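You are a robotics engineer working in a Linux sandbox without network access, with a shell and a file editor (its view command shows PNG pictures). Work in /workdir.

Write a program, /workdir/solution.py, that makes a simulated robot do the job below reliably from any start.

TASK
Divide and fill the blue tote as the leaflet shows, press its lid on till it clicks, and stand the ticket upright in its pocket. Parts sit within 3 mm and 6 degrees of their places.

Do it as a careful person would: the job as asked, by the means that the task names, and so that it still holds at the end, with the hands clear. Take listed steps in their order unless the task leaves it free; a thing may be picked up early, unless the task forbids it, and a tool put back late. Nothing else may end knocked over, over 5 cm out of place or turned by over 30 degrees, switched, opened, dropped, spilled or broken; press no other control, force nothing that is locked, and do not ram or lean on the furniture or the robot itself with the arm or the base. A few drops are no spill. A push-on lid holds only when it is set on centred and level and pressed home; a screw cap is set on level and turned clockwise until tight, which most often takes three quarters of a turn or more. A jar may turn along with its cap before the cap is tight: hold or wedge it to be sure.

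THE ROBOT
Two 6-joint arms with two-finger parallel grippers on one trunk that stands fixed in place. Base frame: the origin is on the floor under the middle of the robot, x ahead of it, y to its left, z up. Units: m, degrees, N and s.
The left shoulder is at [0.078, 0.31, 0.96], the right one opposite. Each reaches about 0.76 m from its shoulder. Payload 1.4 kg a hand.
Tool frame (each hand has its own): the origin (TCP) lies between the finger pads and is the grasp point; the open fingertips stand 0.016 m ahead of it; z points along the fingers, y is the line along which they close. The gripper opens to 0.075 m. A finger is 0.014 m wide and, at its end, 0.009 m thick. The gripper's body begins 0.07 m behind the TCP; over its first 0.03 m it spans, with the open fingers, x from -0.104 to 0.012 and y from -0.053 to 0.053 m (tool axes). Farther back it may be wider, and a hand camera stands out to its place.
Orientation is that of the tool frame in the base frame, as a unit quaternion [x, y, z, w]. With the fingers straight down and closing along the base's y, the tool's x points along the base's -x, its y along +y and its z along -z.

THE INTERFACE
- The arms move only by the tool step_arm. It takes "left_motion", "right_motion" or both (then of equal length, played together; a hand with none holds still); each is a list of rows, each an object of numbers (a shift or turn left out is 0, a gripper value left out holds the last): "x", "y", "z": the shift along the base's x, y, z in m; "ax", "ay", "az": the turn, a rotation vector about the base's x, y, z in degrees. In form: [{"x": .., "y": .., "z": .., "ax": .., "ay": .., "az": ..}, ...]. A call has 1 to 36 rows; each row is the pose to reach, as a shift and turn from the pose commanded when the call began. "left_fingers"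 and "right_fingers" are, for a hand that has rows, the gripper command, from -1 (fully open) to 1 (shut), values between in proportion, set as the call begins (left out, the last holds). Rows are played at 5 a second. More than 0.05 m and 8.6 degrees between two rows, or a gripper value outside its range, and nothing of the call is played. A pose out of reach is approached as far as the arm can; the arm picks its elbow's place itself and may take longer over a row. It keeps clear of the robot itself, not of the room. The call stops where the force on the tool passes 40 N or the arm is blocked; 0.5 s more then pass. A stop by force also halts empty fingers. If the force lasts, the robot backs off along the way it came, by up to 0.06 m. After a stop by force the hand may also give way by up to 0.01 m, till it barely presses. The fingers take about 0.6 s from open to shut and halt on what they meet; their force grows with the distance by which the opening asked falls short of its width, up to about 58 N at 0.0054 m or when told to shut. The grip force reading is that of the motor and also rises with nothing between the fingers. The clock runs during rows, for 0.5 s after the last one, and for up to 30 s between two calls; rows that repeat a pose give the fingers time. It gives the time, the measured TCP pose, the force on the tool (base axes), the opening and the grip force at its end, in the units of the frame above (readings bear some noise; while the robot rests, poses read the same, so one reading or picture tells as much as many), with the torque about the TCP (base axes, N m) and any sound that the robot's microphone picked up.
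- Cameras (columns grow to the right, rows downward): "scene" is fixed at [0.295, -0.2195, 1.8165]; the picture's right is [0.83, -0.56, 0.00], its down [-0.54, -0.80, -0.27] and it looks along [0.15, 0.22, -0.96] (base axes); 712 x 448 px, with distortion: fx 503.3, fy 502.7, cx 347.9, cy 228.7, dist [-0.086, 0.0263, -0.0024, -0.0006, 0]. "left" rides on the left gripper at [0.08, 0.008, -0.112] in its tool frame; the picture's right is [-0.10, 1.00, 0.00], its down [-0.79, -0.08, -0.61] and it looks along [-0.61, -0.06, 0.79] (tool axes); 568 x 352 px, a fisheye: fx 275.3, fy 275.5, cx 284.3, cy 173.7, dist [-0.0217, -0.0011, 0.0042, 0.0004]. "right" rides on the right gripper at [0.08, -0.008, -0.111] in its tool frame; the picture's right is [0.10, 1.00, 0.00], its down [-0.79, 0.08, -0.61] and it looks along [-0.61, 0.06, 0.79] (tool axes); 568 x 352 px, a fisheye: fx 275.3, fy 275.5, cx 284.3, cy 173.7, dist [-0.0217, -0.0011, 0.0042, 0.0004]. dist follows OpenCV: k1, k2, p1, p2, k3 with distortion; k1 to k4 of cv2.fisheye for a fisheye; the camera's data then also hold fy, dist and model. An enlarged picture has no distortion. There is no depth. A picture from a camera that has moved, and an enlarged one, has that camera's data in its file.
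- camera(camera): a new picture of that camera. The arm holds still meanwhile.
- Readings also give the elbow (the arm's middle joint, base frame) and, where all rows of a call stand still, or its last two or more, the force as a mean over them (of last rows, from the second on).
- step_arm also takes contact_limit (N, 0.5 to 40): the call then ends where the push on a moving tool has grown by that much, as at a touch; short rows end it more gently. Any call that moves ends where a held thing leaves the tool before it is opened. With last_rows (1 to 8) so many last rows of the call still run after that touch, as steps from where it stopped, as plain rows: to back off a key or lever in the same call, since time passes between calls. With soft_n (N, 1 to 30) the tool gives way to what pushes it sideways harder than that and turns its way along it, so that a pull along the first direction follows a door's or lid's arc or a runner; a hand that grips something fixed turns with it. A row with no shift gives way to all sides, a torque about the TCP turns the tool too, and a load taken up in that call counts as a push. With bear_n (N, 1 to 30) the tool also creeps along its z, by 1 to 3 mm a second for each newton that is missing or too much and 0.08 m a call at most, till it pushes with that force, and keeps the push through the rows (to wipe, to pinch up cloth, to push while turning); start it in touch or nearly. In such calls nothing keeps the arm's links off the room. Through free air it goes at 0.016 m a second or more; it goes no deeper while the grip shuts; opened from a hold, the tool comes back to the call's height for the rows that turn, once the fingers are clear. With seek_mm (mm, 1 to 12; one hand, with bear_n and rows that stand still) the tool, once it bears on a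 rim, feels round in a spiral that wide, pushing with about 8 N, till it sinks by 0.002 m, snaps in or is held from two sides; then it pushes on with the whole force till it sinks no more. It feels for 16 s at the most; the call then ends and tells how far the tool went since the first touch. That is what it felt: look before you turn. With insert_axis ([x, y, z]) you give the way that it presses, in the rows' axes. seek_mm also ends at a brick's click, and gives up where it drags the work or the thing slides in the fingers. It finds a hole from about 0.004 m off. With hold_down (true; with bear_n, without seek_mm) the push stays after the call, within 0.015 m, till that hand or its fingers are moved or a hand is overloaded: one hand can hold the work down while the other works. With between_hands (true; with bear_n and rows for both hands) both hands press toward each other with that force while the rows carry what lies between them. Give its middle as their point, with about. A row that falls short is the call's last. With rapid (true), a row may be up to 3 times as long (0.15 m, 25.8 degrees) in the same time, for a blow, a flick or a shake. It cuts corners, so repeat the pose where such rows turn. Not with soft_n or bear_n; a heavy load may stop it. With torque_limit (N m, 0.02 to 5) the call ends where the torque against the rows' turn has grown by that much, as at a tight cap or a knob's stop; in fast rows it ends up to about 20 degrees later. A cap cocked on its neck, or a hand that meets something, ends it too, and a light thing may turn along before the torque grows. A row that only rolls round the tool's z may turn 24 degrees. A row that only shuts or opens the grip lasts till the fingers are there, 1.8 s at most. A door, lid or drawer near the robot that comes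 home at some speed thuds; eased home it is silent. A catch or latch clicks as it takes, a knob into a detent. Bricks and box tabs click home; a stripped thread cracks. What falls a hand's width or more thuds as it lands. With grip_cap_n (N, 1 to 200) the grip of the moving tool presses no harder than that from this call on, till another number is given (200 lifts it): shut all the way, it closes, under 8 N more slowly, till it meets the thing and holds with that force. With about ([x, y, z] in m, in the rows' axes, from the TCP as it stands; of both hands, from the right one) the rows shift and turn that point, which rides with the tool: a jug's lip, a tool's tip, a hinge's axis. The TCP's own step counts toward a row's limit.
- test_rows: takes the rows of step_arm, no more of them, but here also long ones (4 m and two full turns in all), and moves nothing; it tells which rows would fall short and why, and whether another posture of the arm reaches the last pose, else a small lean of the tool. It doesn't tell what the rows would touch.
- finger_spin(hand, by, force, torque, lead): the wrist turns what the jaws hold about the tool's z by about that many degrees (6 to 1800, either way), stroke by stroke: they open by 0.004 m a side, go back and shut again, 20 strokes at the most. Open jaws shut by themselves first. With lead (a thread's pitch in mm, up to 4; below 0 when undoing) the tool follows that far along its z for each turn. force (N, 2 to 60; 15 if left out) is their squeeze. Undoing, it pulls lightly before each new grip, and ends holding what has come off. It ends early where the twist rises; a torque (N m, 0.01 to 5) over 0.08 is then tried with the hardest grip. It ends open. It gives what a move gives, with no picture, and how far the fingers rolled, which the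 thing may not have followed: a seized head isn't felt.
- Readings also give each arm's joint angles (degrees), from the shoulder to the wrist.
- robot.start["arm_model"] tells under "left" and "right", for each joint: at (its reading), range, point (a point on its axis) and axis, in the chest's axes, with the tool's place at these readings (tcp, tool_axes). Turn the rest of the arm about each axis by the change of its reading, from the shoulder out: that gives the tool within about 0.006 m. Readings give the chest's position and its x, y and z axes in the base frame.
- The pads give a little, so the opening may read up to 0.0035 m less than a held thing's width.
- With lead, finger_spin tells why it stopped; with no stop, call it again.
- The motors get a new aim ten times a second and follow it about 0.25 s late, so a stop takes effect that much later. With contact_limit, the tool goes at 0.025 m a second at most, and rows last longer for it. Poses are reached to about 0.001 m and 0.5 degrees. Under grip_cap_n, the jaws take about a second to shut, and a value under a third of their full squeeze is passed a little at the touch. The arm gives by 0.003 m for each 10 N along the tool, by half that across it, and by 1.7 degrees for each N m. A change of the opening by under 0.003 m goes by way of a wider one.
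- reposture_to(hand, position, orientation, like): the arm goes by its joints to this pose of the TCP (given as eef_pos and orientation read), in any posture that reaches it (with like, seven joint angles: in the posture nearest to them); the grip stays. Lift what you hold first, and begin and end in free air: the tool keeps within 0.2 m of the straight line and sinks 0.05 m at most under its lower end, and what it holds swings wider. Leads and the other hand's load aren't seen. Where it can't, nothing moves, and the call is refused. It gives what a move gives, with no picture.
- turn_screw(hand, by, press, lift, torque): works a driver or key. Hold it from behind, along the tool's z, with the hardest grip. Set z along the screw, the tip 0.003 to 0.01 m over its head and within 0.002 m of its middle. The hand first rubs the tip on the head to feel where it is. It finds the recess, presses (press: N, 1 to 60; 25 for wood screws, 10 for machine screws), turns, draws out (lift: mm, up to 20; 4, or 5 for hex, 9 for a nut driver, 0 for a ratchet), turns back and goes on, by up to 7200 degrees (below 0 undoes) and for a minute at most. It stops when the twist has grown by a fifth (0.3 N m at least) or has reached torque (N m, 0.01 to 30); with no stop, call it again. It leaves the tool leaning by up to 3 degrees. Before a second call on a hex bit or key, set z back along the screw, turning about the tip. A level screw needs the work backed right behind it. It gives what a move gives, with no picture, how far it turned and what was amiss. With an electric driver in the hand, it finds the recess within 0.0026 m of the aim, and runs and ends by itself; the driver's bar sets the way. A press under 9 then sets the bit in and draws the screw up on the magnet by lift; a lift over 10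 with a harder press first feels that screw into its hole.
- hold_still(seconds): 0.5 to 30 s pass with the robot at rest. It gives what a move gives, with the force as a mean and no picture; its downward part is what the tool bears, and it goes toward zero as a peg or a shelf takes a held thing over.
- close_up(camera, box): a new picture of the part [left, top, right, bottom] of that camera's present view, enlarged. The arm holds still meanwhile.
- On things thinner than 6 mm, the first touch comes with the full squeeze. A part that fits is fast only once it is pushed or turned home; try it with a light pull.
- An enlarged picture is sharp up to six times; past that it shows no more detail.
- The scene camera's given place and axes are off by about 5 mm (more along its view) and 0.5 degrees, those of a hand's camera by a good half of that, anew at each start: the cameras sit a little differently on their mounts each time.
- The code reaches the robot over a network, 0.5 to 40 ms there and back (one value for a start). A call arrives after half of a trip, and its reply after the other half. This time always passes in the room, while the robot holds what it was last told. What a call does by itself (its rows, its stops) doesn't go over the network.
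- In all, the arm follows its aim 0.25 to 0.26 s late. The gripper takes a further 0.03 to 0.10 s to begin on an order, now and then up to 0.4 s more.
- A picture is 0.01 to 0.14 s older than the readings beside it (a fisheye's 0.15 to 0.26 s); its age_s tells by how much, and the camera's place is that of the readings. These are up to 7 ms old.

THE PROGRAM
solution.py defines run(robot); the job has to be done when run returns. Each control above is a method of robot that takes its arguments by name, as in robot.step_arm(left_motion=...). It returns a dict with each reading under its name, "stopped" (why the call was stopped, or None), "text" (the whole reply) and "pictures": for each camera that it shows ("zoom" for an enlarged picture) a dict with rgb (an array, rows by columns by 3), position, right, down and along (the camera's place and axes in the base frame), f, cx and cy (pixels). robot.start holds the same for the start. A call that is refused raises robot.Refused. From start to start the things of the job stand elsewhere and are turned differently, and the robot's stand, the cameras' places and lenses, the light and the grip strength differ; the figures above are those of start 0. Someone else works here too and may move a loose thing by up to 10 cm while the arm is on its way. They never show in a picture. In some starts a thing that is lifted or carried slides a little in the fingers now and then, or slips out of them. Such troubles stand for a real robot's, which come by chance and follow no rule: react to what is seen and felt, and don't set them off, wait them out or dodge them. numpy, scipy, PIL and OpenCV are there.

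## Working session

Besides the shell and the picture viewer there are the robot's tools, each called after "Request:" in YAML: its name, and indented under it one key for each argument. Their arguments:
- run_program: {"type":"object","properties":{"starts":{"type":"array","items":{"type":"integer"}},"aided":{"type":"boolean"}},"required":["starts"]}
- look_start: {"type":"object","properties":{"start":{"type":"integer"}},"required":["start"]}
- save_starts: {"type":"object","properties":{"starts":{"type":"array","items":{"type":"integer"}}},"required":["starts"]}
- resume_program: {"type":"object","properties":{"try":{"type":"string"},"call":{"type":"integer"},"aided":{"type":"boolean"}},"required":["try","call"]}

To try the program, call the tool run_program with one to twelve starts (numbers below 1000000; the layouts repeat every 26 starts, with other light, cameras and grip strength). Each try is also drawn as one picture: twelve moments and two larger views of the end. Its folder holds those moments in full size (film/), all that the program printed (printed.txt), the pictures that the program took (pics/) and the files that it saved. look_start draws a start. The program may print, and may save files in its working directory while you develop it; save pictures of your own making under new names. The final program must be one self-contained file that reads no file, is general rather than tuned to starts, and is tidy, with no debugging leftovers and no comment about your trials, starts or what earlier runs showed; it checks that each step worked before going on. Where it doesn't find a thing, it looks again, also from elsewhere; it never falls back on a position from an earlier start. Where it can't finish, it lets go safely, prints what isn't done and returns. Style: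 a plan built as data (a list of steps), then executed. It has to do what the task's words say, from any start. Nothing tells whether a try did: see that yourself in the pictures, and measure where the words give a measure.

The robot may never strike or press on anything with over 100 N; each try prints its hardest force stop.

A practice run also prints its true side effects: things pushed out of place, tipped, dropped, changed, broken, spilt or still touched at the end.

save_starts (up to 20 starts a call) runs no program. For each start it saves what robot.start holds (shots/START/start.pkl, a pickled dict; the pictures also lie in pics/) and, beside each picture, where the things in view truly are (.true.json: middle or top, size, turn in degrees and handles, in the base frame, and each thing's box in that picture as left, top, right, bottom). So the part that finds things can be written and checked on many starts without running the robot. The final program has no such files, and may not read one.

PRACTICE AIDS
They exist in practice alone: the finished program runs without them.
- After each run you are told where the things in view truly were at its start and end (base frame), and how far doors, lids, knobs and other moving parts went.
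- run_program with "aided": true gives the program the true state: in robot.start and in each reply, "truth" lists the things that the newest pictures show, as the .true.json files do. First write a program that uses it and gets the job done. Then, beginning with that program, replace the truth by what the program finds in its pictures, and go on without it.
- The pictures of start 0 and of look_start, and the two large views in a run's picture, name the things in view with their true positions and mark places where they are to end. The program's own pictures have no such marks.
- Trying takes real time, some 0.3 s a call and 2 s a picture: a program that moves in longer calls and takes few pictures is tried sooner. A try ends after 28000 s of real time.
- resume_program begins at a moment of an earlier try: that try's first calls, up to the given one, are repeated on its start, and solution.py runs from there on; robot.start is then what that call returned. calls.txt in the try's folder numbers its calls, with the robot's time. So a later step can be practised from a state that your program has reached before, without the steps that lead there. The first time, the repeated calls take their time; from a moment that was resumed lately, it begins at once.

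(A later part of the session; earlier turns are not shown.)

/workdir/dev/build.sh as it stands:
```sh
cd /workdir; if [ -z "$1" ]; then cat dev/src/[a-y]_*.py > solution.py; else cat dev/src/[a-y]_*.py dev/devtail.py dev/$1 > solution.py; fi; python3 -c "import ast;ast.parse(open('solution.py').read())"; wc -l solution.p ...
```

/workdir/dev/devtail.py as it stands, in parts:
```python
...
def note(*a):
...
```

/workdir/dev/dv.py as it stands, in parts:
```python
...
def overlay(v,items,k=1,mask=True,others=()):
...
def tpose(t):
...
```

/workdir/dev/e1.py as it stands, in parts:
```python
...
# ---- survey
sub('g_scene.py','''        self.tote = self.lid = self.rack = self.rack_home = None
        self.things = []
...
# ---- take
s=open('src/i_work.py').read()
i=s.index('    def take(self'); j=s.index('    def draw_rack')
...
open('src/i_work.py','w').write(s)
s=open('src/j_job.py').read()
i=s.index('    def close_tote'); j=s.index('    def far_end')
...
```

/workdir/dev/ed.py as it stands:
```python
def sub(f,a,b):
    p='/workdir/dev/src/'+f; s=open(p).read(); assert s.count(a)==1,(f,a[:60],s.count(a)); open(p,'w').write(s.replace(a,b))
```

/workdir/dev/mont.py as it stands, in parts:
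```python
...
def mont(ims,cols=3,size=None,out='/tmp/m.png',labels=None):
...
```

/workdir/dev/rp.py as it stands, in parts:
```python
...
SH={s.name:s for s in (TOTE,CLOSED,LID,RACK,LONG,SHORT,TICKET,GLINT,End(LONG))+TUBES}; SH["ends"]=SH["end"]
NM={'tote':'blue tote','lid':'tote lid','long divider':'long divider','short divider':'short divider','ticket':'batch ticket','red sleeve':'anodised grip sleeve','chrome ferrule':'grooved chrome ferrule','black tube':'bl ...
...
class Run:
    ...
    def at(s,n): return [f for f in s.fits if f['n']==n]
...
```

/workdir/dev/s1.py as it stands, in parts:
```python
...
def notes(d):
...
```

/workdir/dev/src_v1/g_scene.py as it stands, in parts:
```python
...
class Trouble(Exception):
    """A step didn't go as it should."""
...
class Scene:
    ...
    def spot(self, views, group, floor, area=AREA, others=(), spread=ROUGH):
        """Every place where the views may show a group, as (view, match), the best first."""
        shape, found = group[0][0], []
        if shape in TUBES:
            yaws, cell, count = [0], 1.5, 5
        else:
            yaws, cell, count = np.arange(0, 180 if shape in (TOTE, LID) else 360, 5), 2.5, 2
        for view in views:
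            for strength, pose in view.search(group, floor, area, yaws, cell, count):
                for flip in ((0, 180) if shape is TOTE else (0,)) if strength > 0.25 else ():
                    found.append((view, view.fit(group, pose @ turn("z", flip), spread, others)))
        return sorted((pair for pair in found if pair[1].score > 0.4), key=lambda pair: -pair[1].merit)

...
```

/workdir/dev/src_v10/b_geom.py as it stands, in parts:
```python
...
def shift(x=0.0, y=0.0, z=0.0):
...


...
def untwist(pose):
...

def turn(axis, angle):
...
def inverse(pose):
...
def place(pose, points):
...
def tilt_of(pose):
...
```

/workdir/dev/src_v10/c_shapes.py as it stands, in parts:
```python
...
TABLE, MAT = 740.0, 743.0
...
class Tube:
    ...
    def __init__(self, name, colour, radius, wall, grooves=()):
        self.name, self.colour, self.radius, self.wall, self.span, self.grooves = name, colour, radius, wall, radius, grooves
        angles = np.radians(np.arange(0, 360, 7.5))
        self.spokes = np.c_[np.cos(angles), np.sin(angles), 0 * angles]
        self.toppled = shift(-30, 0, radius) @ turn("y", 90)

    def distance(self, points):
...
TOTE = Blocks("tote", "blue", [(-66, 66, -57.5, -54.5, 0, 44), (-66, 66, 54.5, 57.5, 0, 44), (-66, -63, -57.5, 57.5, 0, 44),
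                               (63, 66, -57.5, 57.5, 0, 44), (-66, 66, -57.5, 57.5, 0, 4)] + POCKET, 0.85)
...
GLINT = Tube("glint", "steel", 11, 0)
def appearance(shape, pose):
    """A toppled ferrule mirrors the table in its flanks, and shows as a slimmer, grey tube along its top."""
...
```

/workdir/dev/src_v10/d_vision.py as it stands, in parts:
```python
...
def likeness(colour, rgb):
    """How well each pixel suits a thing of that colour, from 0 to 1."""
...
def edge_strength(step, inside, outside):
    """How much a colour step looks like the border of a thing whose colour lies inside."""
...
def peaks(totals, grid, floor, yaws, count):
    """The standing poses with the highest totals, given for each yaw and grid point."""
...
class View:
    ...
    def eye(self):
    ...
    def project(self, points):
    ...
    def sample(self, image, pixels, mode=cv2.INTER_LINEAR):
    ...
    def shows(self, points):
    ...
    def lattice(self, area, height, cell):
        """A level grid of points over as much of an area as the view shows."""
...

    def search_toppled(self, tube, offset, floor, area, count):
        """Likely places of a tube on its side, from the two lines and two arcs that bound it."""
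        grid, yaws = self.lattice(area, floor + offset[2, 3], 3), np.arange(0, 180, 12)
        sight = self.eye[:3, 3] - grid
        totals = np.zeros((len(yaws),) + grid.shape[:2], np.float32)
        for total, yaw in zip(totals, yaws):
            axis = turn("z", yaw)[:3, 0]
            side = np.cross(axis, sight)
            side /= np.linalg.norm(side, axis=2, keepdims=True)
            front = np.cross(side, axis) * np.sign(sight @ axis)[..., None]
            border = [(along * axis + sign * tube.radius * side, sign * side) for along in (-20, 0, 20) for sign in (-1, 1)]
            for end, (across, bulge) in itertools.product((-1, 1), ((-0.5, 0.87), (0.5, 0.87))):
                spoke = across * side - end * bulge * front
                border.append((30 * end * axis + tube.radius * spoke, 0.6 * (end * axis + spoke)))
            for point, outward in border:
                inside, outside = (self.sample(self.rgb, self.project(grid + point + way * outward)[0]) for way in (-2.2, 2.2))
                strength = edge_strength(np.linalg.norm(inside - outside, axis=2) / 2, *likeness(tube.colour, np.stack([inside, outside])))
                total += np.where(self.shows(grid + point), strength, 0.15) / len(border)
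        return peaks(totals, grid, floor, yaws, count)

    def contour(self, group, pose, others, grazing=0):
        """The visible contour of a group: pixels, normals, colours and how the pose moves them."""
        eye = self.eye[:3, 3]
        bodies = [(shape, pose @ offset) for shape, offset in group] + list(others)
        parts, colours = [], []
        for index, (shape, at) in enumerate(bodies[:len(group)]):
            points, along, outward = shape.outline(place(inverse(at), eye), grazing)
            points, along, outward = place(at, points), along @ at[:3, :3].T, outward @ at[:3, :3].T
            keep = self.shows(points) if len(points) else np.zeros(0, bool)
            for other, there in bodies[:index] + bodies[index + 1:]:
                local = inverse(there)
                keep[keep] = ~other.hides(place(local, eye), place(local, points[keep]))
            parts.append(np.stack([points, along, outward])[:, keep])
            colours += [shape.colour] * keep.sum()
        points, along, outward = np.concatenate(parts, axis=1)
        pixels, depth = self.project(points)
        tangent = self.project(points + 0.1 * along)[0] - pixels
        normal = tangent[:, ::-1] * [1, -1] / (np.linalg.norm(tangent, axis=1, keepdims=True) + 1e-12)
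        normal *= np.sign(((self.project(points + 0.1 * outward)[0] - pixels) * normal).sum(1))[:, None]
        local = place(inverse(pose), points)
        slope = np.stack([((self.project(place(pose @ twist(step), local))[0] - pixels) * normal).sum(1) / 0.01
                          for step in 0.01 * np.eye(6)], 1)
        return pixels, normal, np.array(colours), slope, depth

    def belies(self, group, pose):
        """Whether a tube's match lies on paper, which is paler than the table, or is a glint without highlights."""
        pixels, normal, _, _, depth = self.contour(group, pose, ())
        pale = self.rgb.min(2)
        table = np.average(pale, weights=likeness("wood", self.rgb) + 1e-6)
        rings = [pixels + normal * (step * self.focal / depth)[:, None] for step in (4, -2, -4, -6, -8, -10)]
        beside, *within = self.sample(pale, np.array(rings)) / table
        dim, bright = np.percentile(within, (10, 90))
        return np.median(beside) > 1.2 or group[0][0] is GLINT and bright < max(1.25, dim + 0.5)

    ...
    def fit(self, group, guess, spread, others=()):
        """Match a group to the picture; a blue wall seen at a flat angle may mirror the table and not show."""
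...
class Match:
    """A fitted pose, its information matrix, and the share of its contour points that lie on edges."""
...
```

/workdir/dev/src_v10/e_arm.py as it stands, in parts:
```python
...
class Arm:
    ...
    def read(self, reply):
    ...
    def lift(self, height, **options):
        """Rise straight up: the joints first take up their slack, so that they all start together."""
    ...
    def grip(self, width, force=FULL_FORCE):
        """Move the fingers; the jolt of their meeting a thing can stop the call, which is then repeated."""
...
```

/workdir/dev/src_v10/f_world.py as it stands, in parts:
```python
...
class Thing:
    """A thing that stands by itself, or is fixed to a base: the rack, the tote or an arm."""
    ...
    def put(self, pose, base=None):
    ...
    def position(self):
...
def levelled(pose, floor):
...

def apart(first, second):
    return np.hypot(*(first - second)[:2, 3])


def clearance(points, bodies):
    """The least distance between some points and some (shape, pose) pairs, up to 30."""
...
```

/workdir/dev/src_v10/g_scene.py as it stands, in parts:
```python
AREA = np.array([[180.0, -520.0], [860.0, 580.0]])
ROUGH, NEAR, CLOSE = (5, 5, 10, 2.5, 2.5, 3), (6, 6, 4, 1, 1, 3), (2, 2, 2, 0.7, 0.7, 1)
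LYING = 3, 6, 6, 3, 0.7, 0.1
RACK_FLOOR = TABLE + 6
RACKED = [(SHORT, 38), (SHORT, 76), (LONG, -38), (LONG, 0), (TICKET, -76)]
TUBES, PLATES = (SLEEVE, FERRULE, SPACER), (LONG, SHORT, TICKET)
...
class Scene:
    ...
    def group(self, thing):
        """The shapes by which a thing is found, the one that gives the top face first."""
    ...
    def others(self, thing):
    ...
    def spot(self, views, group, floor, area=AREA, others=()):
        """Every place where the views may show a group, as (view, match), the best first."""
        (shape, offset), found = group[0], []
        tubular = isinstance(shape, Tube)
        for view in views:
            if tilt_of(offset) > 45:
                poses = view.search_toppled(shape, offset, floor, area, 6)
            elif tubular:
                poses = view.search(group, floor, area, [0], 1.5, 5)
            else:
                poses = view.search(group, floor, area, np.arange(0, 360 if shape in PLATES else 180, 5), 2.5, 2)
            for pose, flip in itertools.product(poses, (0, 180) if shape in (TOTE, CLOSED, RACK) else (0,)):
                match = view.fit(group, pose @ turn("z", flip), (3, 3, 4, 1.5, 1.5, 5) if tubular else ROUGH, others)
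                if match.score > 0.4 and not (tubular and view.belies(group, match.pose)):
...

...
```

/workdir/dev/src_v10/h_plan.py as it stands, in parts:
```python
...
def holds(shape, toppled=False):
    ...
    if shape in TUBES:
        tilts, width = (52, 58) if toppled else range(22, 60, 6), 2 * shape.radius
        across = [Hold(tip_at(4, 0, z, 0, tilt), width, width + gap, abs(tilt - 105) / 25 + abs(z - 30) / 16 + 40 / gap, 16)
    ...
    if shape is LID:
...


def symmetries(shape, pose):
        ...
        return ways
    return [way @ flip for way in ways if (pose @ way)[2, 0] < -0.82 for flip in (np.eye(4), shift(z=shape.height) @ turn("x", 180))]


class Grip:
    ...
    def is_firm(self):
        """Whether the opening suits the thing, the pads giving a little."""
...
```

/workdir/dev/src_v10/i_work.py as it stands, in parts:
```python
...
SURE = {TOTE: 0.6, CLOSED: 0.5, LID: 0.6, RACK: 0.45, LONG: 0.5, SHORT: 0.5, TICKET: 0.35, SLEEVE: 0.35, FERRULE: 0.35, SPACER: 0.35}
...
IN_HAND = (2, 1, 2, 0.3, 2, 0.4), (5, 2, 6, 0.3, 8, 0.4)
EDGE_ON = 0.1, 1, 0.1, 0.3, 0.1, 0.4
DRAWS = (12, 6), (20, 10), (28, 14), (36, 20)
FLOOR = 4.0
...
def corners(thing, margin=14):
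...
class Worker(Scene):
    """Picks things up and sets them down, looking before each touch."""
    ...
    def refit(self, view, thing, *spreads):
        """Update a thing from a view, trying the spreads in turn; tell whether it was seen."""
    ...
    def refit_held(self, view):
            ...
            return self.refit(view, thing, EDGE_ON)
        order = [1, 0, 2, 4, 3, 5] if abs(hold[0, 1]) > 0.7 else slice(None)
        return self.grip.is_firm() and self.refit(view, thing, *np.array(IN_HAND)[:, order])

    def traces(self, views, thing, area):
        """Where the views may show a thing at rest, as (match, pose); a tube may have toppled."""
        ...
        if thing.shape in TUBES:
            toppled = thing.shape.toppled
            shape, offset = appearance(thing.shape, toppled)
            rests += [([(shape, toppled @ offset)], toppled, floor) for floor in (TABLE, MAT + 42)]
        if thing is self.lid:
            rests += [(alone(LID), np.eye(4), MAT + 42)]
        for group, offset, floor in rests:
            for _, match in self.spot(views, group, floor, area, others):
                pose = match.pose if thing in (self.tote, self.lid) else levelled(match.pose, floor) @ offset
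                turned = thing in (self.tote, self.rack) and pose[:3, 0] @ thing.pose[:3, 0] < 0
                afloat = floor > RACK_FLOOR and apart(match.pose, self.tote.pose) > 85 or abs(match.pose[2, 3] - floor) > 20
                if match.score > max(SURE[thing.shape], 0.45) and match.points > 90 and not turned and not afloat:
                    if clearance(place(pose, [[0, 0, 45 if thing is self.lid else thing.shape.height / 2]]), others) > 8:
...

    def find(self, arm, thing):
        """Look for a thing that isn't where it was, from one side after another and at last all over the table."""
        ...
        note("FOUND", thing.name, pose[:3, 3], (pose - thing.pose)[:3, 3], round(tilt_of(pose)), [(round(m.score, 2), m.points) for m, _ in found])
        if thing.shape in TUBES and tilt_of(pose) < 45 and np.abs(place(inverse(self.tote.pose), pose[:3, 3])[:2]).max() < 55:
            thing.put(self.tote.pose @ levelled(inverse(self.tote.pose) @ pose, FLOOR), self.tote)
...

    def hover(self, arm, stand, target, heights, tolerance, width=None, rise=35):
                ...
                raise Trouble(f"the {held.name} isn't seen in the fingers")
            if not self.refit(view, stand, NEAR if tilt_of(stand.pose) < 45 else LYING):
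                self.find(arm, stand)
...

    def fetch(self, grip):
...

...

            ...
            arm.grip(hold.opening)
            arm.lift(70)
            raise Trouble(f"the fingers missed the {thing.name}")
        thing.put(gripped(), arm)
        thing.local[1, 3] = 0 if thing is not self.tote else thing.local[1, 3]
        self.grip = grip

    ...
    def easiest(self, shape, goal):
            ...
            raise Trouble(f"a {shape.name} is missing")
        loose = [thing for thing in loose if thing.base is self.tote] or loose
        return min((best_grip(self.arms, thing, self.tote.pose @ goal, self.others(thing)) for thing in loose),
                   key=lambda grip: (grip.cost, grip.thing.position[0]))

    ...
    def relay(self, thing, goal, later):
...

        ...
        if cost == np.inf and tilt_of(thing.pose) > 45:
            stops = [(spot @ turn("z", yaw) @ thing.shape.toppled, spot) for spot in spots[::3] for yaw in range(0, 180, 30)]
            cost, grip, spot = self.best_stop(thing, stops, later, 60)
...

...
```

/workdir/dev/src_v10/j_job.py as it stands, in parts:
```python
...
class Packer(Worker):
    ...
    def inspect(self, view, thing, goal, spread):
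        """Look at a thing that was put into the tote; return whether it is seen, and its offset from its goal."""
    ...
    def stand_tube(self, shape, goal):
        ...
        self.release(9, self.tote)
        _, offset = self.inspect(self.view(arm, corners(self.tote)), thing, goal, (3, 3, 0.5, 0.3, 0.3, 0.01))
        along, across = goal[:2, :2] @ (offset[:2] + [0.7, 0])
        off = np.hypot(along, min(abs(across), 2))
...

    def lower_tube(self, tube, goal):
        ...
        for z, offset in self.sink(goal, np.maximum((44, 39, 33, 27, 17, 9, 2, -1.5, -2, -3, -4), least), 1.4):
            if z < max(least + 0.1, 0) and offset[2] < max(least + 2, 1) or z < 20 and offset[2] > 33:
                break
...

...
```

View /tmp/m.png

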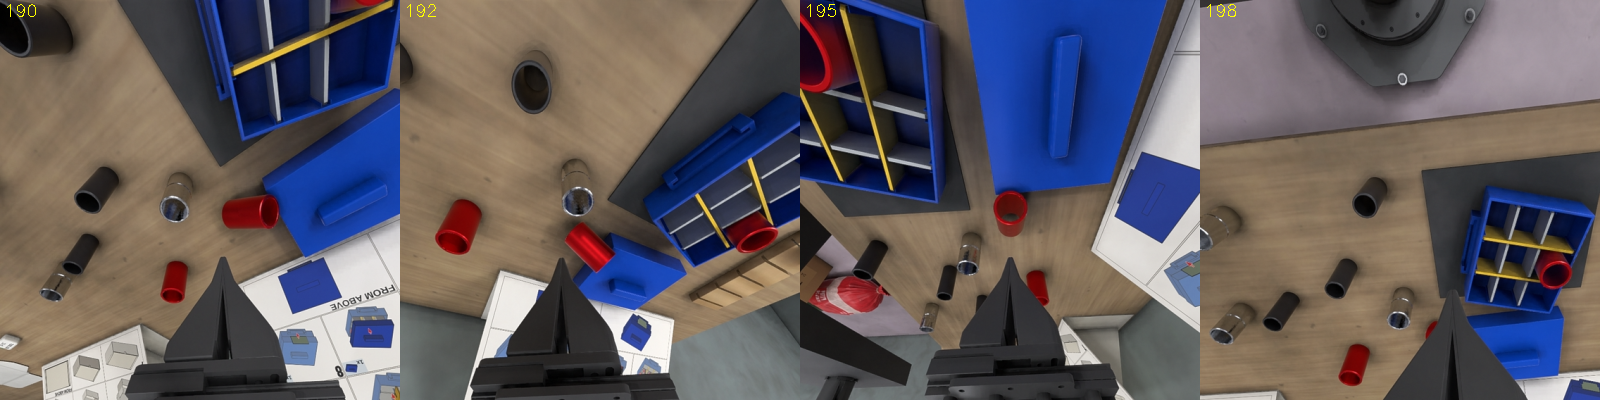

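```bash
cd /workdir/dev; python3 - <<'E'
from ed import sub
sub('c_shapes.py','''        self.name, self.colour, self.radius, self.wall, self.span, self.grooves = name, colour, radius, wall, radius, grooves
''','''        self.name, self.colour, self.grooves = name, colour, grooves
        self.radius, self.wall, self.span = radius, wall, radius
''')
sub('c_shapes.py','''        self.toppled = shift(-30, 0, radius) @ turn("y", 90)
''','''
    def leaning(self, tilt):
        """The pose at which it rests on the floor with that tilt, its middle over the origin."""
        pose = turn("y", tilt) @ shift(z=-30)
        return shift(z=30 * pose[2, 2] - self.radius * pose[2, 0]) @ pose
''')
sub('d_vision.py','''        """Likely places of a tube on its side, from the two lines and two arcs that bound it."""
        grid, yaws = self.lattice(area, floor + offset[2, 3], 3), np.arange(0, 180, 12)
''','''        """Likely places of a tube that lies or leans, from the two lines and two arcs that bound it."""
        grid = self.lattice(area, floor + place(offset, [0, 0, 30])[2], 3)
        yaws = np.arange(0, 180 if tilt_of(offset) > 80 else 360, 12)
''')
sub('d_vision.py','''            axis = turn("z", yaw)[:3, 0]
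''','''            axis = (turn("z", yaw) @ offset)[:3, 2]
''')
sub('g_scene.py','''LYING = 3, 6, 6, 3, 0.7, 0.1
''','''LYING, RESTING, PROPPED = (3, 6, 6, 3, 1.5, 0.1), (3, 3, 4, 1.5, 1.5, 5), (5, 3, 6, 1.5, 9, 8)
''')
sub('g_scene.py','''        tubular = isinstance(shape, Tube)
        for view in views:
            if tilt_of(offset) > 45:
''','''        tubular = isinstance(shape, Tube)
        spread = ROUGH if not tubular else PROPPED if leans(offset) else RESTING
        for view in views:
            if tilt_of(offset) > 15:
''')
sub('g_scene.py','''(3, 3, 4, 1.5, 1.5, 5) if tubular else ROUGH, others)''','''spread, others)''')
sub('f_world.py','''def apart(first''','''def leans(pose):
    return 15 < tilt_of(pose) < 80


def apart(first''')
sub('h_plan.py','''        tilts, width = (52, 58) if toppled''','''        tilts, width = (40, 46, 52, 58) if toppled''')
sub('h_plan.py','''    return [way @ flip for way in ways if (pose @ way)[2, 0] < -0.82 for flip in (np.eye(4), shift(z=shape.height) @ turn("x", 180))]''',
'''    flips = np.eye(4), shift(z=shape.height) @ turn("x", 180)
    return [way @ flip for way in ways for flip in flips if (pose @ way)[2, 0] < -0.82 * np.hypot(*pose[2, :2])]''')
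sub('i_work.py','''        order = [1, 0, 2, 4, 3, 5] if abs(hold[0, 1]) > 0.7 else slice(None)
        return self.grip.is_firm() and self.refit(view, thing, *np.array(IN_HAND)[:, order])

''','''        if thing.shape in TUBES and self.grip.is_firm():
            return self.refit_held_tube(view, thing, hold)
        order = [1, 0, 2, 4, 3, 5] if abs(hold[0, 1]) > 0.7 else slice(None)
        return self.grip.is_firm() and self.refit(view, thing, *np.array(IN_HAND)[:, order])

    def refit_held_tube(self, view, tube, hold):
        """Where a tube doesn't match well as it was, it has slid down between the pads or swung about them."""
        pads, matches = shift(*place(hold, [0, 0, 10])), []
        slipped = [(tube.base.pose @ inverse(hold) @ pads @ turn("y", swing) @ shift(z=-slide) @ inverse(pads), SLIPPED)
                   for swing in (0, -20, 20, -40, 40) for slide in (0, 8, 16, 24)]
        for guess, spread in [(tube.pose, IN_HAND[0])] + slipped:
            matches.append(view.fit([appearance(tube.shape, guess)], guess, spread, self.others(tube)))
            if matches[-1].score > 0.46 and matches[-1].points > 45:
                break
        best = max(matches, key=lambda match: match.score * (match.points > 45))
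        note("HELD", tube.name, len(matches), round(matches[0].score, 2), round(best.score, 2), untwist(inverse(tube.pose) @ best.pose))
        if best.score > SURE[tube.shape]:
            tube.put(best.pose, tube.base)
        return best.score > SURE[tube.shape]

''')
sub('i_work.py','''EDGE_ON = 0.1, 1, 0.1, 0.3, 0.1, 0.4
''','''EDGE_ON, SLIPPED = (0.1, 1, 0.1, 0.3, 0.1, 0.4), (3, 1, 3, 0.3, 6, 0.4)
TOPPLED = (90, TABLE), (62, TABLE), (38, TABLE), (90, MAT + 42), (60, MAT + 25), (30, MAT + 10)
''')
sub('i_work.py','''            toppled = thing.shape.toppled
            shape, offset = appearance(thing.shape, toppled)
            rests += [([(shape, toppled @ offset)], toppled, floor) for floor in (TABLE, MAT + 42)]
''','''            for tilt, floor in TOPPLED:
                toppled = thing.shape.leaning(tilt)
                shape, offset = appearance(thing.shape, toppled)
                rests.append(([(shape, toppled @ offset)], toppled, floor))
''')
sub('i_work.py','''                pose = match.pose if thing in (self.tote, self.lid) else levelled(match.pose, floor) @ offset
''','''                pose = (match.pose if thing in (self.tote, self.lid) or leans(offset) else levelled(match.pose, floor)) @ offset
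''')
sub('i_work.py','''                if match.score > max(SURE[thing.shape], 0.45) and''','''                if leans(offset):
                    afloat |= clearance(place(pose, [[0, 0, 30], [0, 0, 45], [0, 0, 60]]), others) > thing.shape.radius + 8
                    match = Match(match.pose, match.information, 0.85 * match.score, match.points)
                if match.score > max(SURE[thing.shape], 0.45) and''')
sub('i_work.py','''        if thing.shape in TUBES and tilt_of(pose) < 45 and np''','''        if thing.shape in TUBES and tilt_of(pose) < 15 and np''')
sub('i_work.py','''NEAR if tilt_of(stand.pose) < 45 else LYING''','''NEAR if tilt_of(stand.pose) < 15 else LYING''')
sub('i_work.py','''            arm.lift(70)
            raise Trouble(f"the fingers missed''','''            arm.lift(70)
            if thing.shape in TUBES:
                self.find(arm, thing)
            raise Trouble(f"the fingers missed''')
sub('i_work.py','''        loose = [thing for thing in loose if thing.base is self.tote] or loose
''','''        loose = [thing for thing in loose if apart(thing.pose, self.tote.pose) < 90] or loose
''')
sub('i_work.py','''@ thing.shape.toppled, spot)''','''@ thing.shape.leaning(90), spot)''')
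sub('j_job.py','''        _, offset = self.inspect(self.view(arm, corners(self.tote)), thing, goal, (3, 3, 0.5, 0.3, 0.3, 0.01))
''','''        seen, offset = self.inspect(self.view(arm, corners(self.tote)), thing, goal, (3, 3, 0.5, 0.3, 0.3, 0.01))
        if not seen and thing.tries < 3:
            self.find(arm, thing)
            raise Trouble(f"the {thing.name} isn't seen standing in its cell")
''')
sub('j_job.py','''            if z < max(least + 0.1, 0) and''','''            if np.hypot(*offset[:2]) > 7.5:
                return False
            if z < max(least + 0.1, 0) and''')
E
sh build.sh xa.py; python3 lint.py | grep -v "unused local"; cat core.py | head -30; ls t*.py | tr '\n' ' '; grep -ln "traces" t*.py
```

```text
1733 solution.py
unused globals ['save', 'restore']
import glob,pickle,sys
for f in sorted(glob.glob('/workdir/dev/src/[a-y]_*.py')): exec(compile(open(f).read(),f,'exec'))
np.set_printoptions(suppress=True,linewidth=200,precision=2)
t1.py t10.py t11.py t12.py t13.py t14.py t15.py t16.py t17.py t2.py t20.py t21.py t22.py t23.py t24.py t25.py t26.py t27.py t3.py t30.py t31.py t32.py t33.py t4.py t40.py t41.py t42.py t43.py t44.py t45.py t46.py t47.py t48.py t49.py t5.py t50.py t51.py t52.py t53.py t54.py t55.py t6.py t60.py t61.py t62.py t63.py t64.py t65.py t66.py t7.py t8.py t9.py 
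```

```bash
cd /workdir/dev; cat > t67.py <<'E'
from rp import *
import sys,time,os,re
def events(run):
    L=open(f'/workdir/runs/{run}/notes.txt').read().split('\n')
    for i,l in enumerate(L):
        m=re.match(r'#(\d+) DROP (red sleeve|chrome ferrule|black tube)',l)
        if m:
            e=next((int(k.split()[0][1:]) for k in L[i+1:] if 'FOUND' in k or "can't be found" in k),9999)
            yield int(m.group(1)),e,m.group(2)
runs=sys.argv[1:] or sorted(p.split('/')[-2] for p in glob.glob('/workdir/runs/04*/notes.txt')+glob.glob('/workdir/runs/03[789]*/notes.txt'))
for run in runs:
    ev=list(events(run))
    if not ev: continue
    R=Run(run)
    for a,b,nm in ev:
        ns=[n for n in sorted(R.files) if a<n<=b and R.at(n)][:4]
        if not ns: continue
        f=R.at(ns[0])[0]
        w=Worker.__new__(Worker); w.things=[Thing(s,p) for s,p in f['O']]; w.tote=[t for t in w.things if t.shape is TOTE][0]; w.lid=w.rack=None
        th=Thing(SH[nm],np.eye(4)); w.things.append(th)
        print(run,a,nm)
        for n in ns:
            f=R.at(n)[0]; v=R.view(f); t0=time.time(); tr=f['view']['truth']
            T=[x for x in tr if x['name']=='blue tote']; M=w.tote.pose@inverse(tpose(T[0])) if T else np.eye(4)
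            Ds=[(place(M,np.array(x['centre'])*1e3),x['tilt']) for x in tr if x['name']==NM[nm]]
            found=sorted(w.traces([v],th,AREA),key=lambda p:-p[0].merit)
            def err(p):
                c=place(p,[0,0,30]); d=min(Ds,key=lambda d:np.linalg.norm(d[0]-c),default=(c*0,0)); return '%.0f/%d'%(np.linalg.norm(d[0]-c),d[1])
            print('  ',n,'%.0fs'%(time.time()-t0),' | '.join('%.2f %d t%.0f e%s'%(m.score,m.points,tilt_of(p),err(p)) for m,p in found[:5]))
E
timeout 570 python3 t67.py 2>&1 | cut -c1-170
```

```text
(no output)
```

```bash
cd /workdir/dev; ls ../runs | tail -22 | tr '\n' ' '; grep -c DROP ../runs/04*/notes.txt | tr '\n' ' '; python3 t67.py 041_start206; python3 - <<'E'
from rp import *
r=Run('041_start206')
print([(n,len(r.at(n))) for n in sorted(r.files) if 188<n<210])
E
```

```text
038_start16 038_start17 039_start130 039_start136 039_start16 039_start17 039_start19 039_start4 040_start20 040_start21 040_start22 040_start24 040_start25 040_start9 041_start200 041_start201 041_start202 041_start203 041_start204 041_start205 041_start206 041_start9 ../runs/040_start20/notes.txt:0 ../runs/040_start21/notes.txt:0 ../runs/040_start22/notes.txt:1 ../runs/040_start24/notes.txt:0 ../runs/040_start25/notes.txt:0 ../runs/040_start9/notes.txt:0 ../runs/041_start200/notes.txt:3 ../runs/041_start201/notes.txt:1 ../runs/041_start202/notes.txt:0 ../runs/041_start203/notes.txt:2 ../runs/041_start204/notes.txt:1 ../runs/041_start205/notes.txt:1 ../runs/041_start206/notes.txt:1 ../runs/041_start9/notes.txt:0 041_start206 188 red sleeve
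   190 48s 0.67 163 t52 e6/52 | 0.58 166 t49 e4/52
   192 47s 0.54 167 t51 e1/52 | 0.68 94 t56 e2/52
   195 40s 0.70 163 t52 e7/52 | 0.60 150 t36 e10/52
   198 39s 
[(190, 17), (192, 17), (195, 16), (198, 16), (199, 10), (201, 17), (202, 9), (205, 14), (206, 0), (208, 17), (209, 0)]
```

```bash
cd /workdir/dev; python3 - <<'E'
from ed import sub
s=open('src/d_vision.py').read()
a=s.index('    def search_toppled'); b=s.index('    def contour')
s=s[:a]+'''    def search_toppled(self, tube, offset, floor, area, count):
        """Likely places of a tube that lies or leans, from the two lines and two arcs that bound it."""
        grid = self.lattice(area, floor + place(offset, [0, 0, 30])[2], 3)
        like = likeness(tube.colour.replace("chrome", "steel"), self.sample(self.rgb, self.project(grid)[0]))
        likely = self.shows(grid) & (cv2.dilate(like, None) > 0.4)
        middles = np.resize(grid[likely], (likely.sum() // 100 + 1, 100, 3))
        sight, yaws = self.eye[:3, 3] - middles, np.arange(0, 180 if tilt_of(offset) > 80 else 360, 12)
        totals = np.zeros((len(yaws),) + likely.shape, np.float32)
        for total, yaw in zip(totals, yaws):
            axis = (turn("z", yaw) @ offset)[:3, 2]
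            side = np.cross(axis, sight)
            side /= np.linalg.norm(side, axis=2, keepdims=True)
            front = np.cross(side, axis) * np.sign(sight @ axis)[..., None]
            border = [(along * axis + sign * tube.radius * side, sign * side) for along in (-20, 0, 20) for sign in (-1, 1)]
            for end, across in itertools.product((-1, 1), (-0.5, 0.5)):
                spoke = across * side - 0.87 * end * front
                border.append((30 * end * axis + tube.radius * spoke, 0.6 * (end * axis + spoke)))
            for point, outward in border:
                pixels = [self.project(middles + point + way * outward)[0] for way in (-2.2, 2.2)]
                rgb = np.stack([self.sample(self.rgb, at) for at in pixels])
                strength = edge_strength(np.linalg.norm(rgb[0] - rgb[1], axis=2) / 2, *likeness(tube.colour, rgb))
                strength[self.sample(self.free, pixels[0], cv2.INTER_NEAREST) == 0] = 0.15
                total[likely] += strength.ravel()[:likely.sum()] / len(border)
        return peaks(totals, grid, floor, yaws, count)

'''+s[b:]
open('src/d_vision.py','w').write(s)
sub('i_work.py','''            for _, match in self.spot(views, group, floor, area, others):''','''            for _, match in self.spot(views, group, floor, area if floor <= RACK_FLOOR else self.tote.position[:2] + [[-75], [75]], others):''')
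E
sed -i 's/w.traces(\[v\],th,AREA)/w.traces([v],th,C+[[-200],[200]])/; s/yield int(m.group(1)),e,m.group(2)/yield int(m.group(1)),e,m.group(2),np.array(l.split("[")[1].split("]")[0].split()[:2],float)/; s/for a,b,nm in ev/for a,b,nm,C in ev/' t67.py; timeout 500 python3 -u t67.py > /tmp/o.txt 2>&1; cut -c1-170 /tmp/o.txt
```

```text
040_start22 284 chrome ferrule
   286 9s 0.71 158 t90 e2/90
041_start200 282 chrome ferrule
   284 7s 0.83 158 t90 e7/90
041_start200 372 black tube
   374 5s 0.65 167 t0 e9/0
041_start201 245 chrome ferrule
   247 7s 0.47 207 t0 e4/0
   249 8s 0.74 129 t62 e107/0 | 0.54 111 t90 e78/0
   252 5s 0.69 199 t0 e5/0
041_start203 150 red sleeve
   152 5s 0.65 166 t90 e2/90
041_start203 384 black tube
   386 7s 0.63 166 t0 e4/0
041_start204 351 black tube
   353 9s 0.72 166 t0 e7/0
041_start205 348 black tube
   350 8s 0.78 167 t0 e1/0 | 0.65 133 t90 e100/0 | 0.63 135 t90 e44/0
041_start206 188 red sleeve
   190 4s 0.67 165 t52 e6/52 | 0.66 166 t51 e5/52
   192 5s 0.69 94 t55 e2/52
   195 4s 0.70 163 t52 e7/52 | 0.50 117 t48 e30/0
   198 5s 
```

```bash
cd /workdir/dev; cat > t68.py <<'E'
from rp import *
ims=[]
for run,n,nm,a in (('041_start201',249,'chrome ferrule',245),('041_start205',350,'black tube',348)):
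    R=Run(run); f=R.at(n)[0]
    l=[l for l in open(R.dir+'/notes.txt') if l.startswith('#%d DROP'%a)][0]; C=np.array(l.split("[")[1].split("]")[0].split()[:2],float)
    w=Worker.__new__(Worker); w.things=[Thing(s,p) for s,p in f['O']]; w.tote=[t for t in w.things if t.shape is TOTE][0]; w.lid=w.rack=None
    th=Thing(SH[nm],np.eye(4)); w.things.append(th); v=R.view(f)
    found=sorted(w.traces([v],th,C+[[-200],[200]]),key=lambda p:-p[0].merit)
    print([(np.round(p[:3,3]),round(tilt_of(p))) for m,p in found])
    ims.append(overlay(v,[([appearance(th.shape,p)],p) for m,p in found]))
mont(ims,2,700)
E
python3 t68.py
```

```text
[(array([379., -38., 790.]), 62), (array([ 639., -151.,  755.]), 90)]
[(array([597., -30., 740.]), 0), (array([386., 259., 752.]), 90), (array([386., 198., 798.]), 90)]
```

View /tmp/m.png

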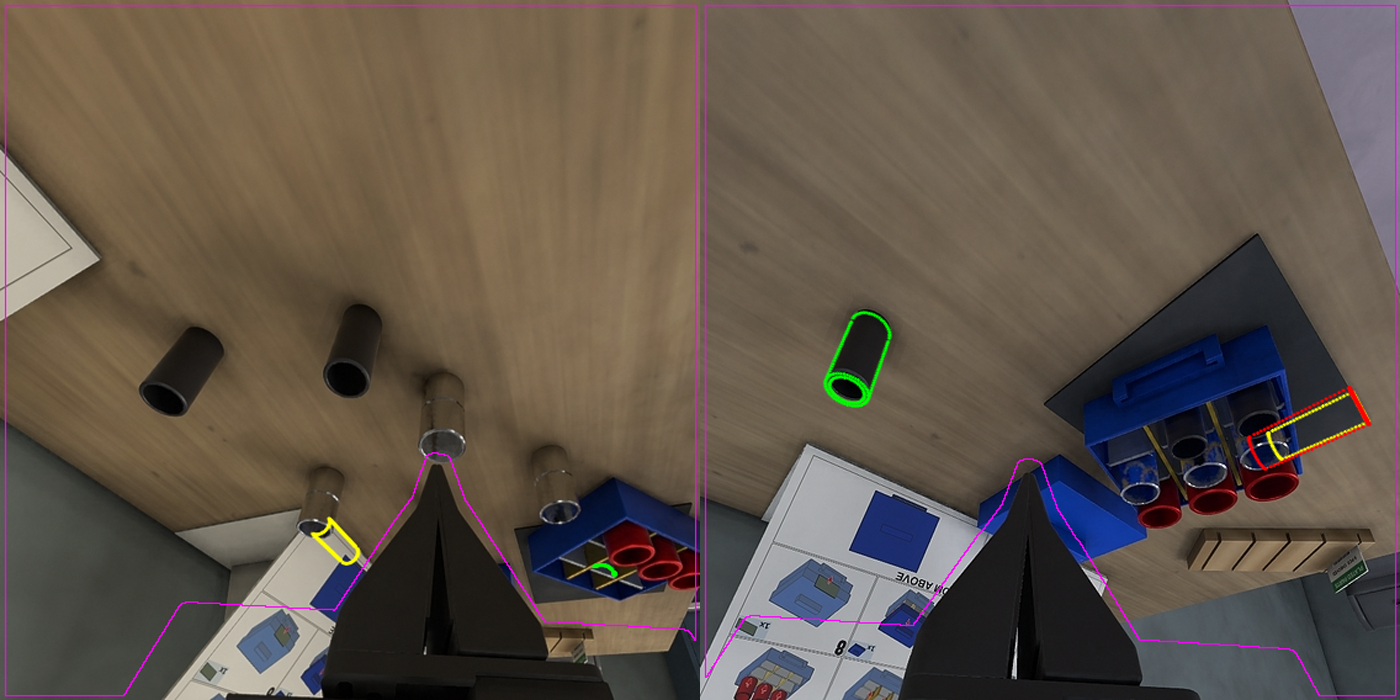

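```bash
cd /workdir/dev; python3 - <<'E'
from ed import sub
sub('d_vision.py','''        """Whether a tube's match lies on paper, which is paler than the table, or is a glint without highlights."""
''','''        """Whether a tube's match lies on paper, which is paler than the table, or is a glint seen end-on or dull."""
        (shape, offset), = group
        eye = place(inverse(pose @ offset), self.eye[:3, 3])
''')
sub('d_vision.py','''        return np.median(beside) > 1.2 or group[0][0] is GLINT and bright < max(1.25, dim + 0.5)''',
'''        faint = bright < max(1.25, dim + 0.5) or abs(eye[2]) > 1.7 * np.hypot(*eye[:2])
        return np.median(beside) > 1.2 or shape is GLINT and faint''')
E
sed -i "s/LOUD=.*/LOUD=('FOUND','RELAY','DROP','FEW')/" xa.py; sh build.sh xa.py; python3 lint.py | grep -v "unused local"; df -h /workdir | tail -1; du -sh ../runs
```

```text
1740 solution.py
unused globals ['save', 'restore']
/dev/vda        252G  3.1G   79G   4% /
1.5G	../runs
```

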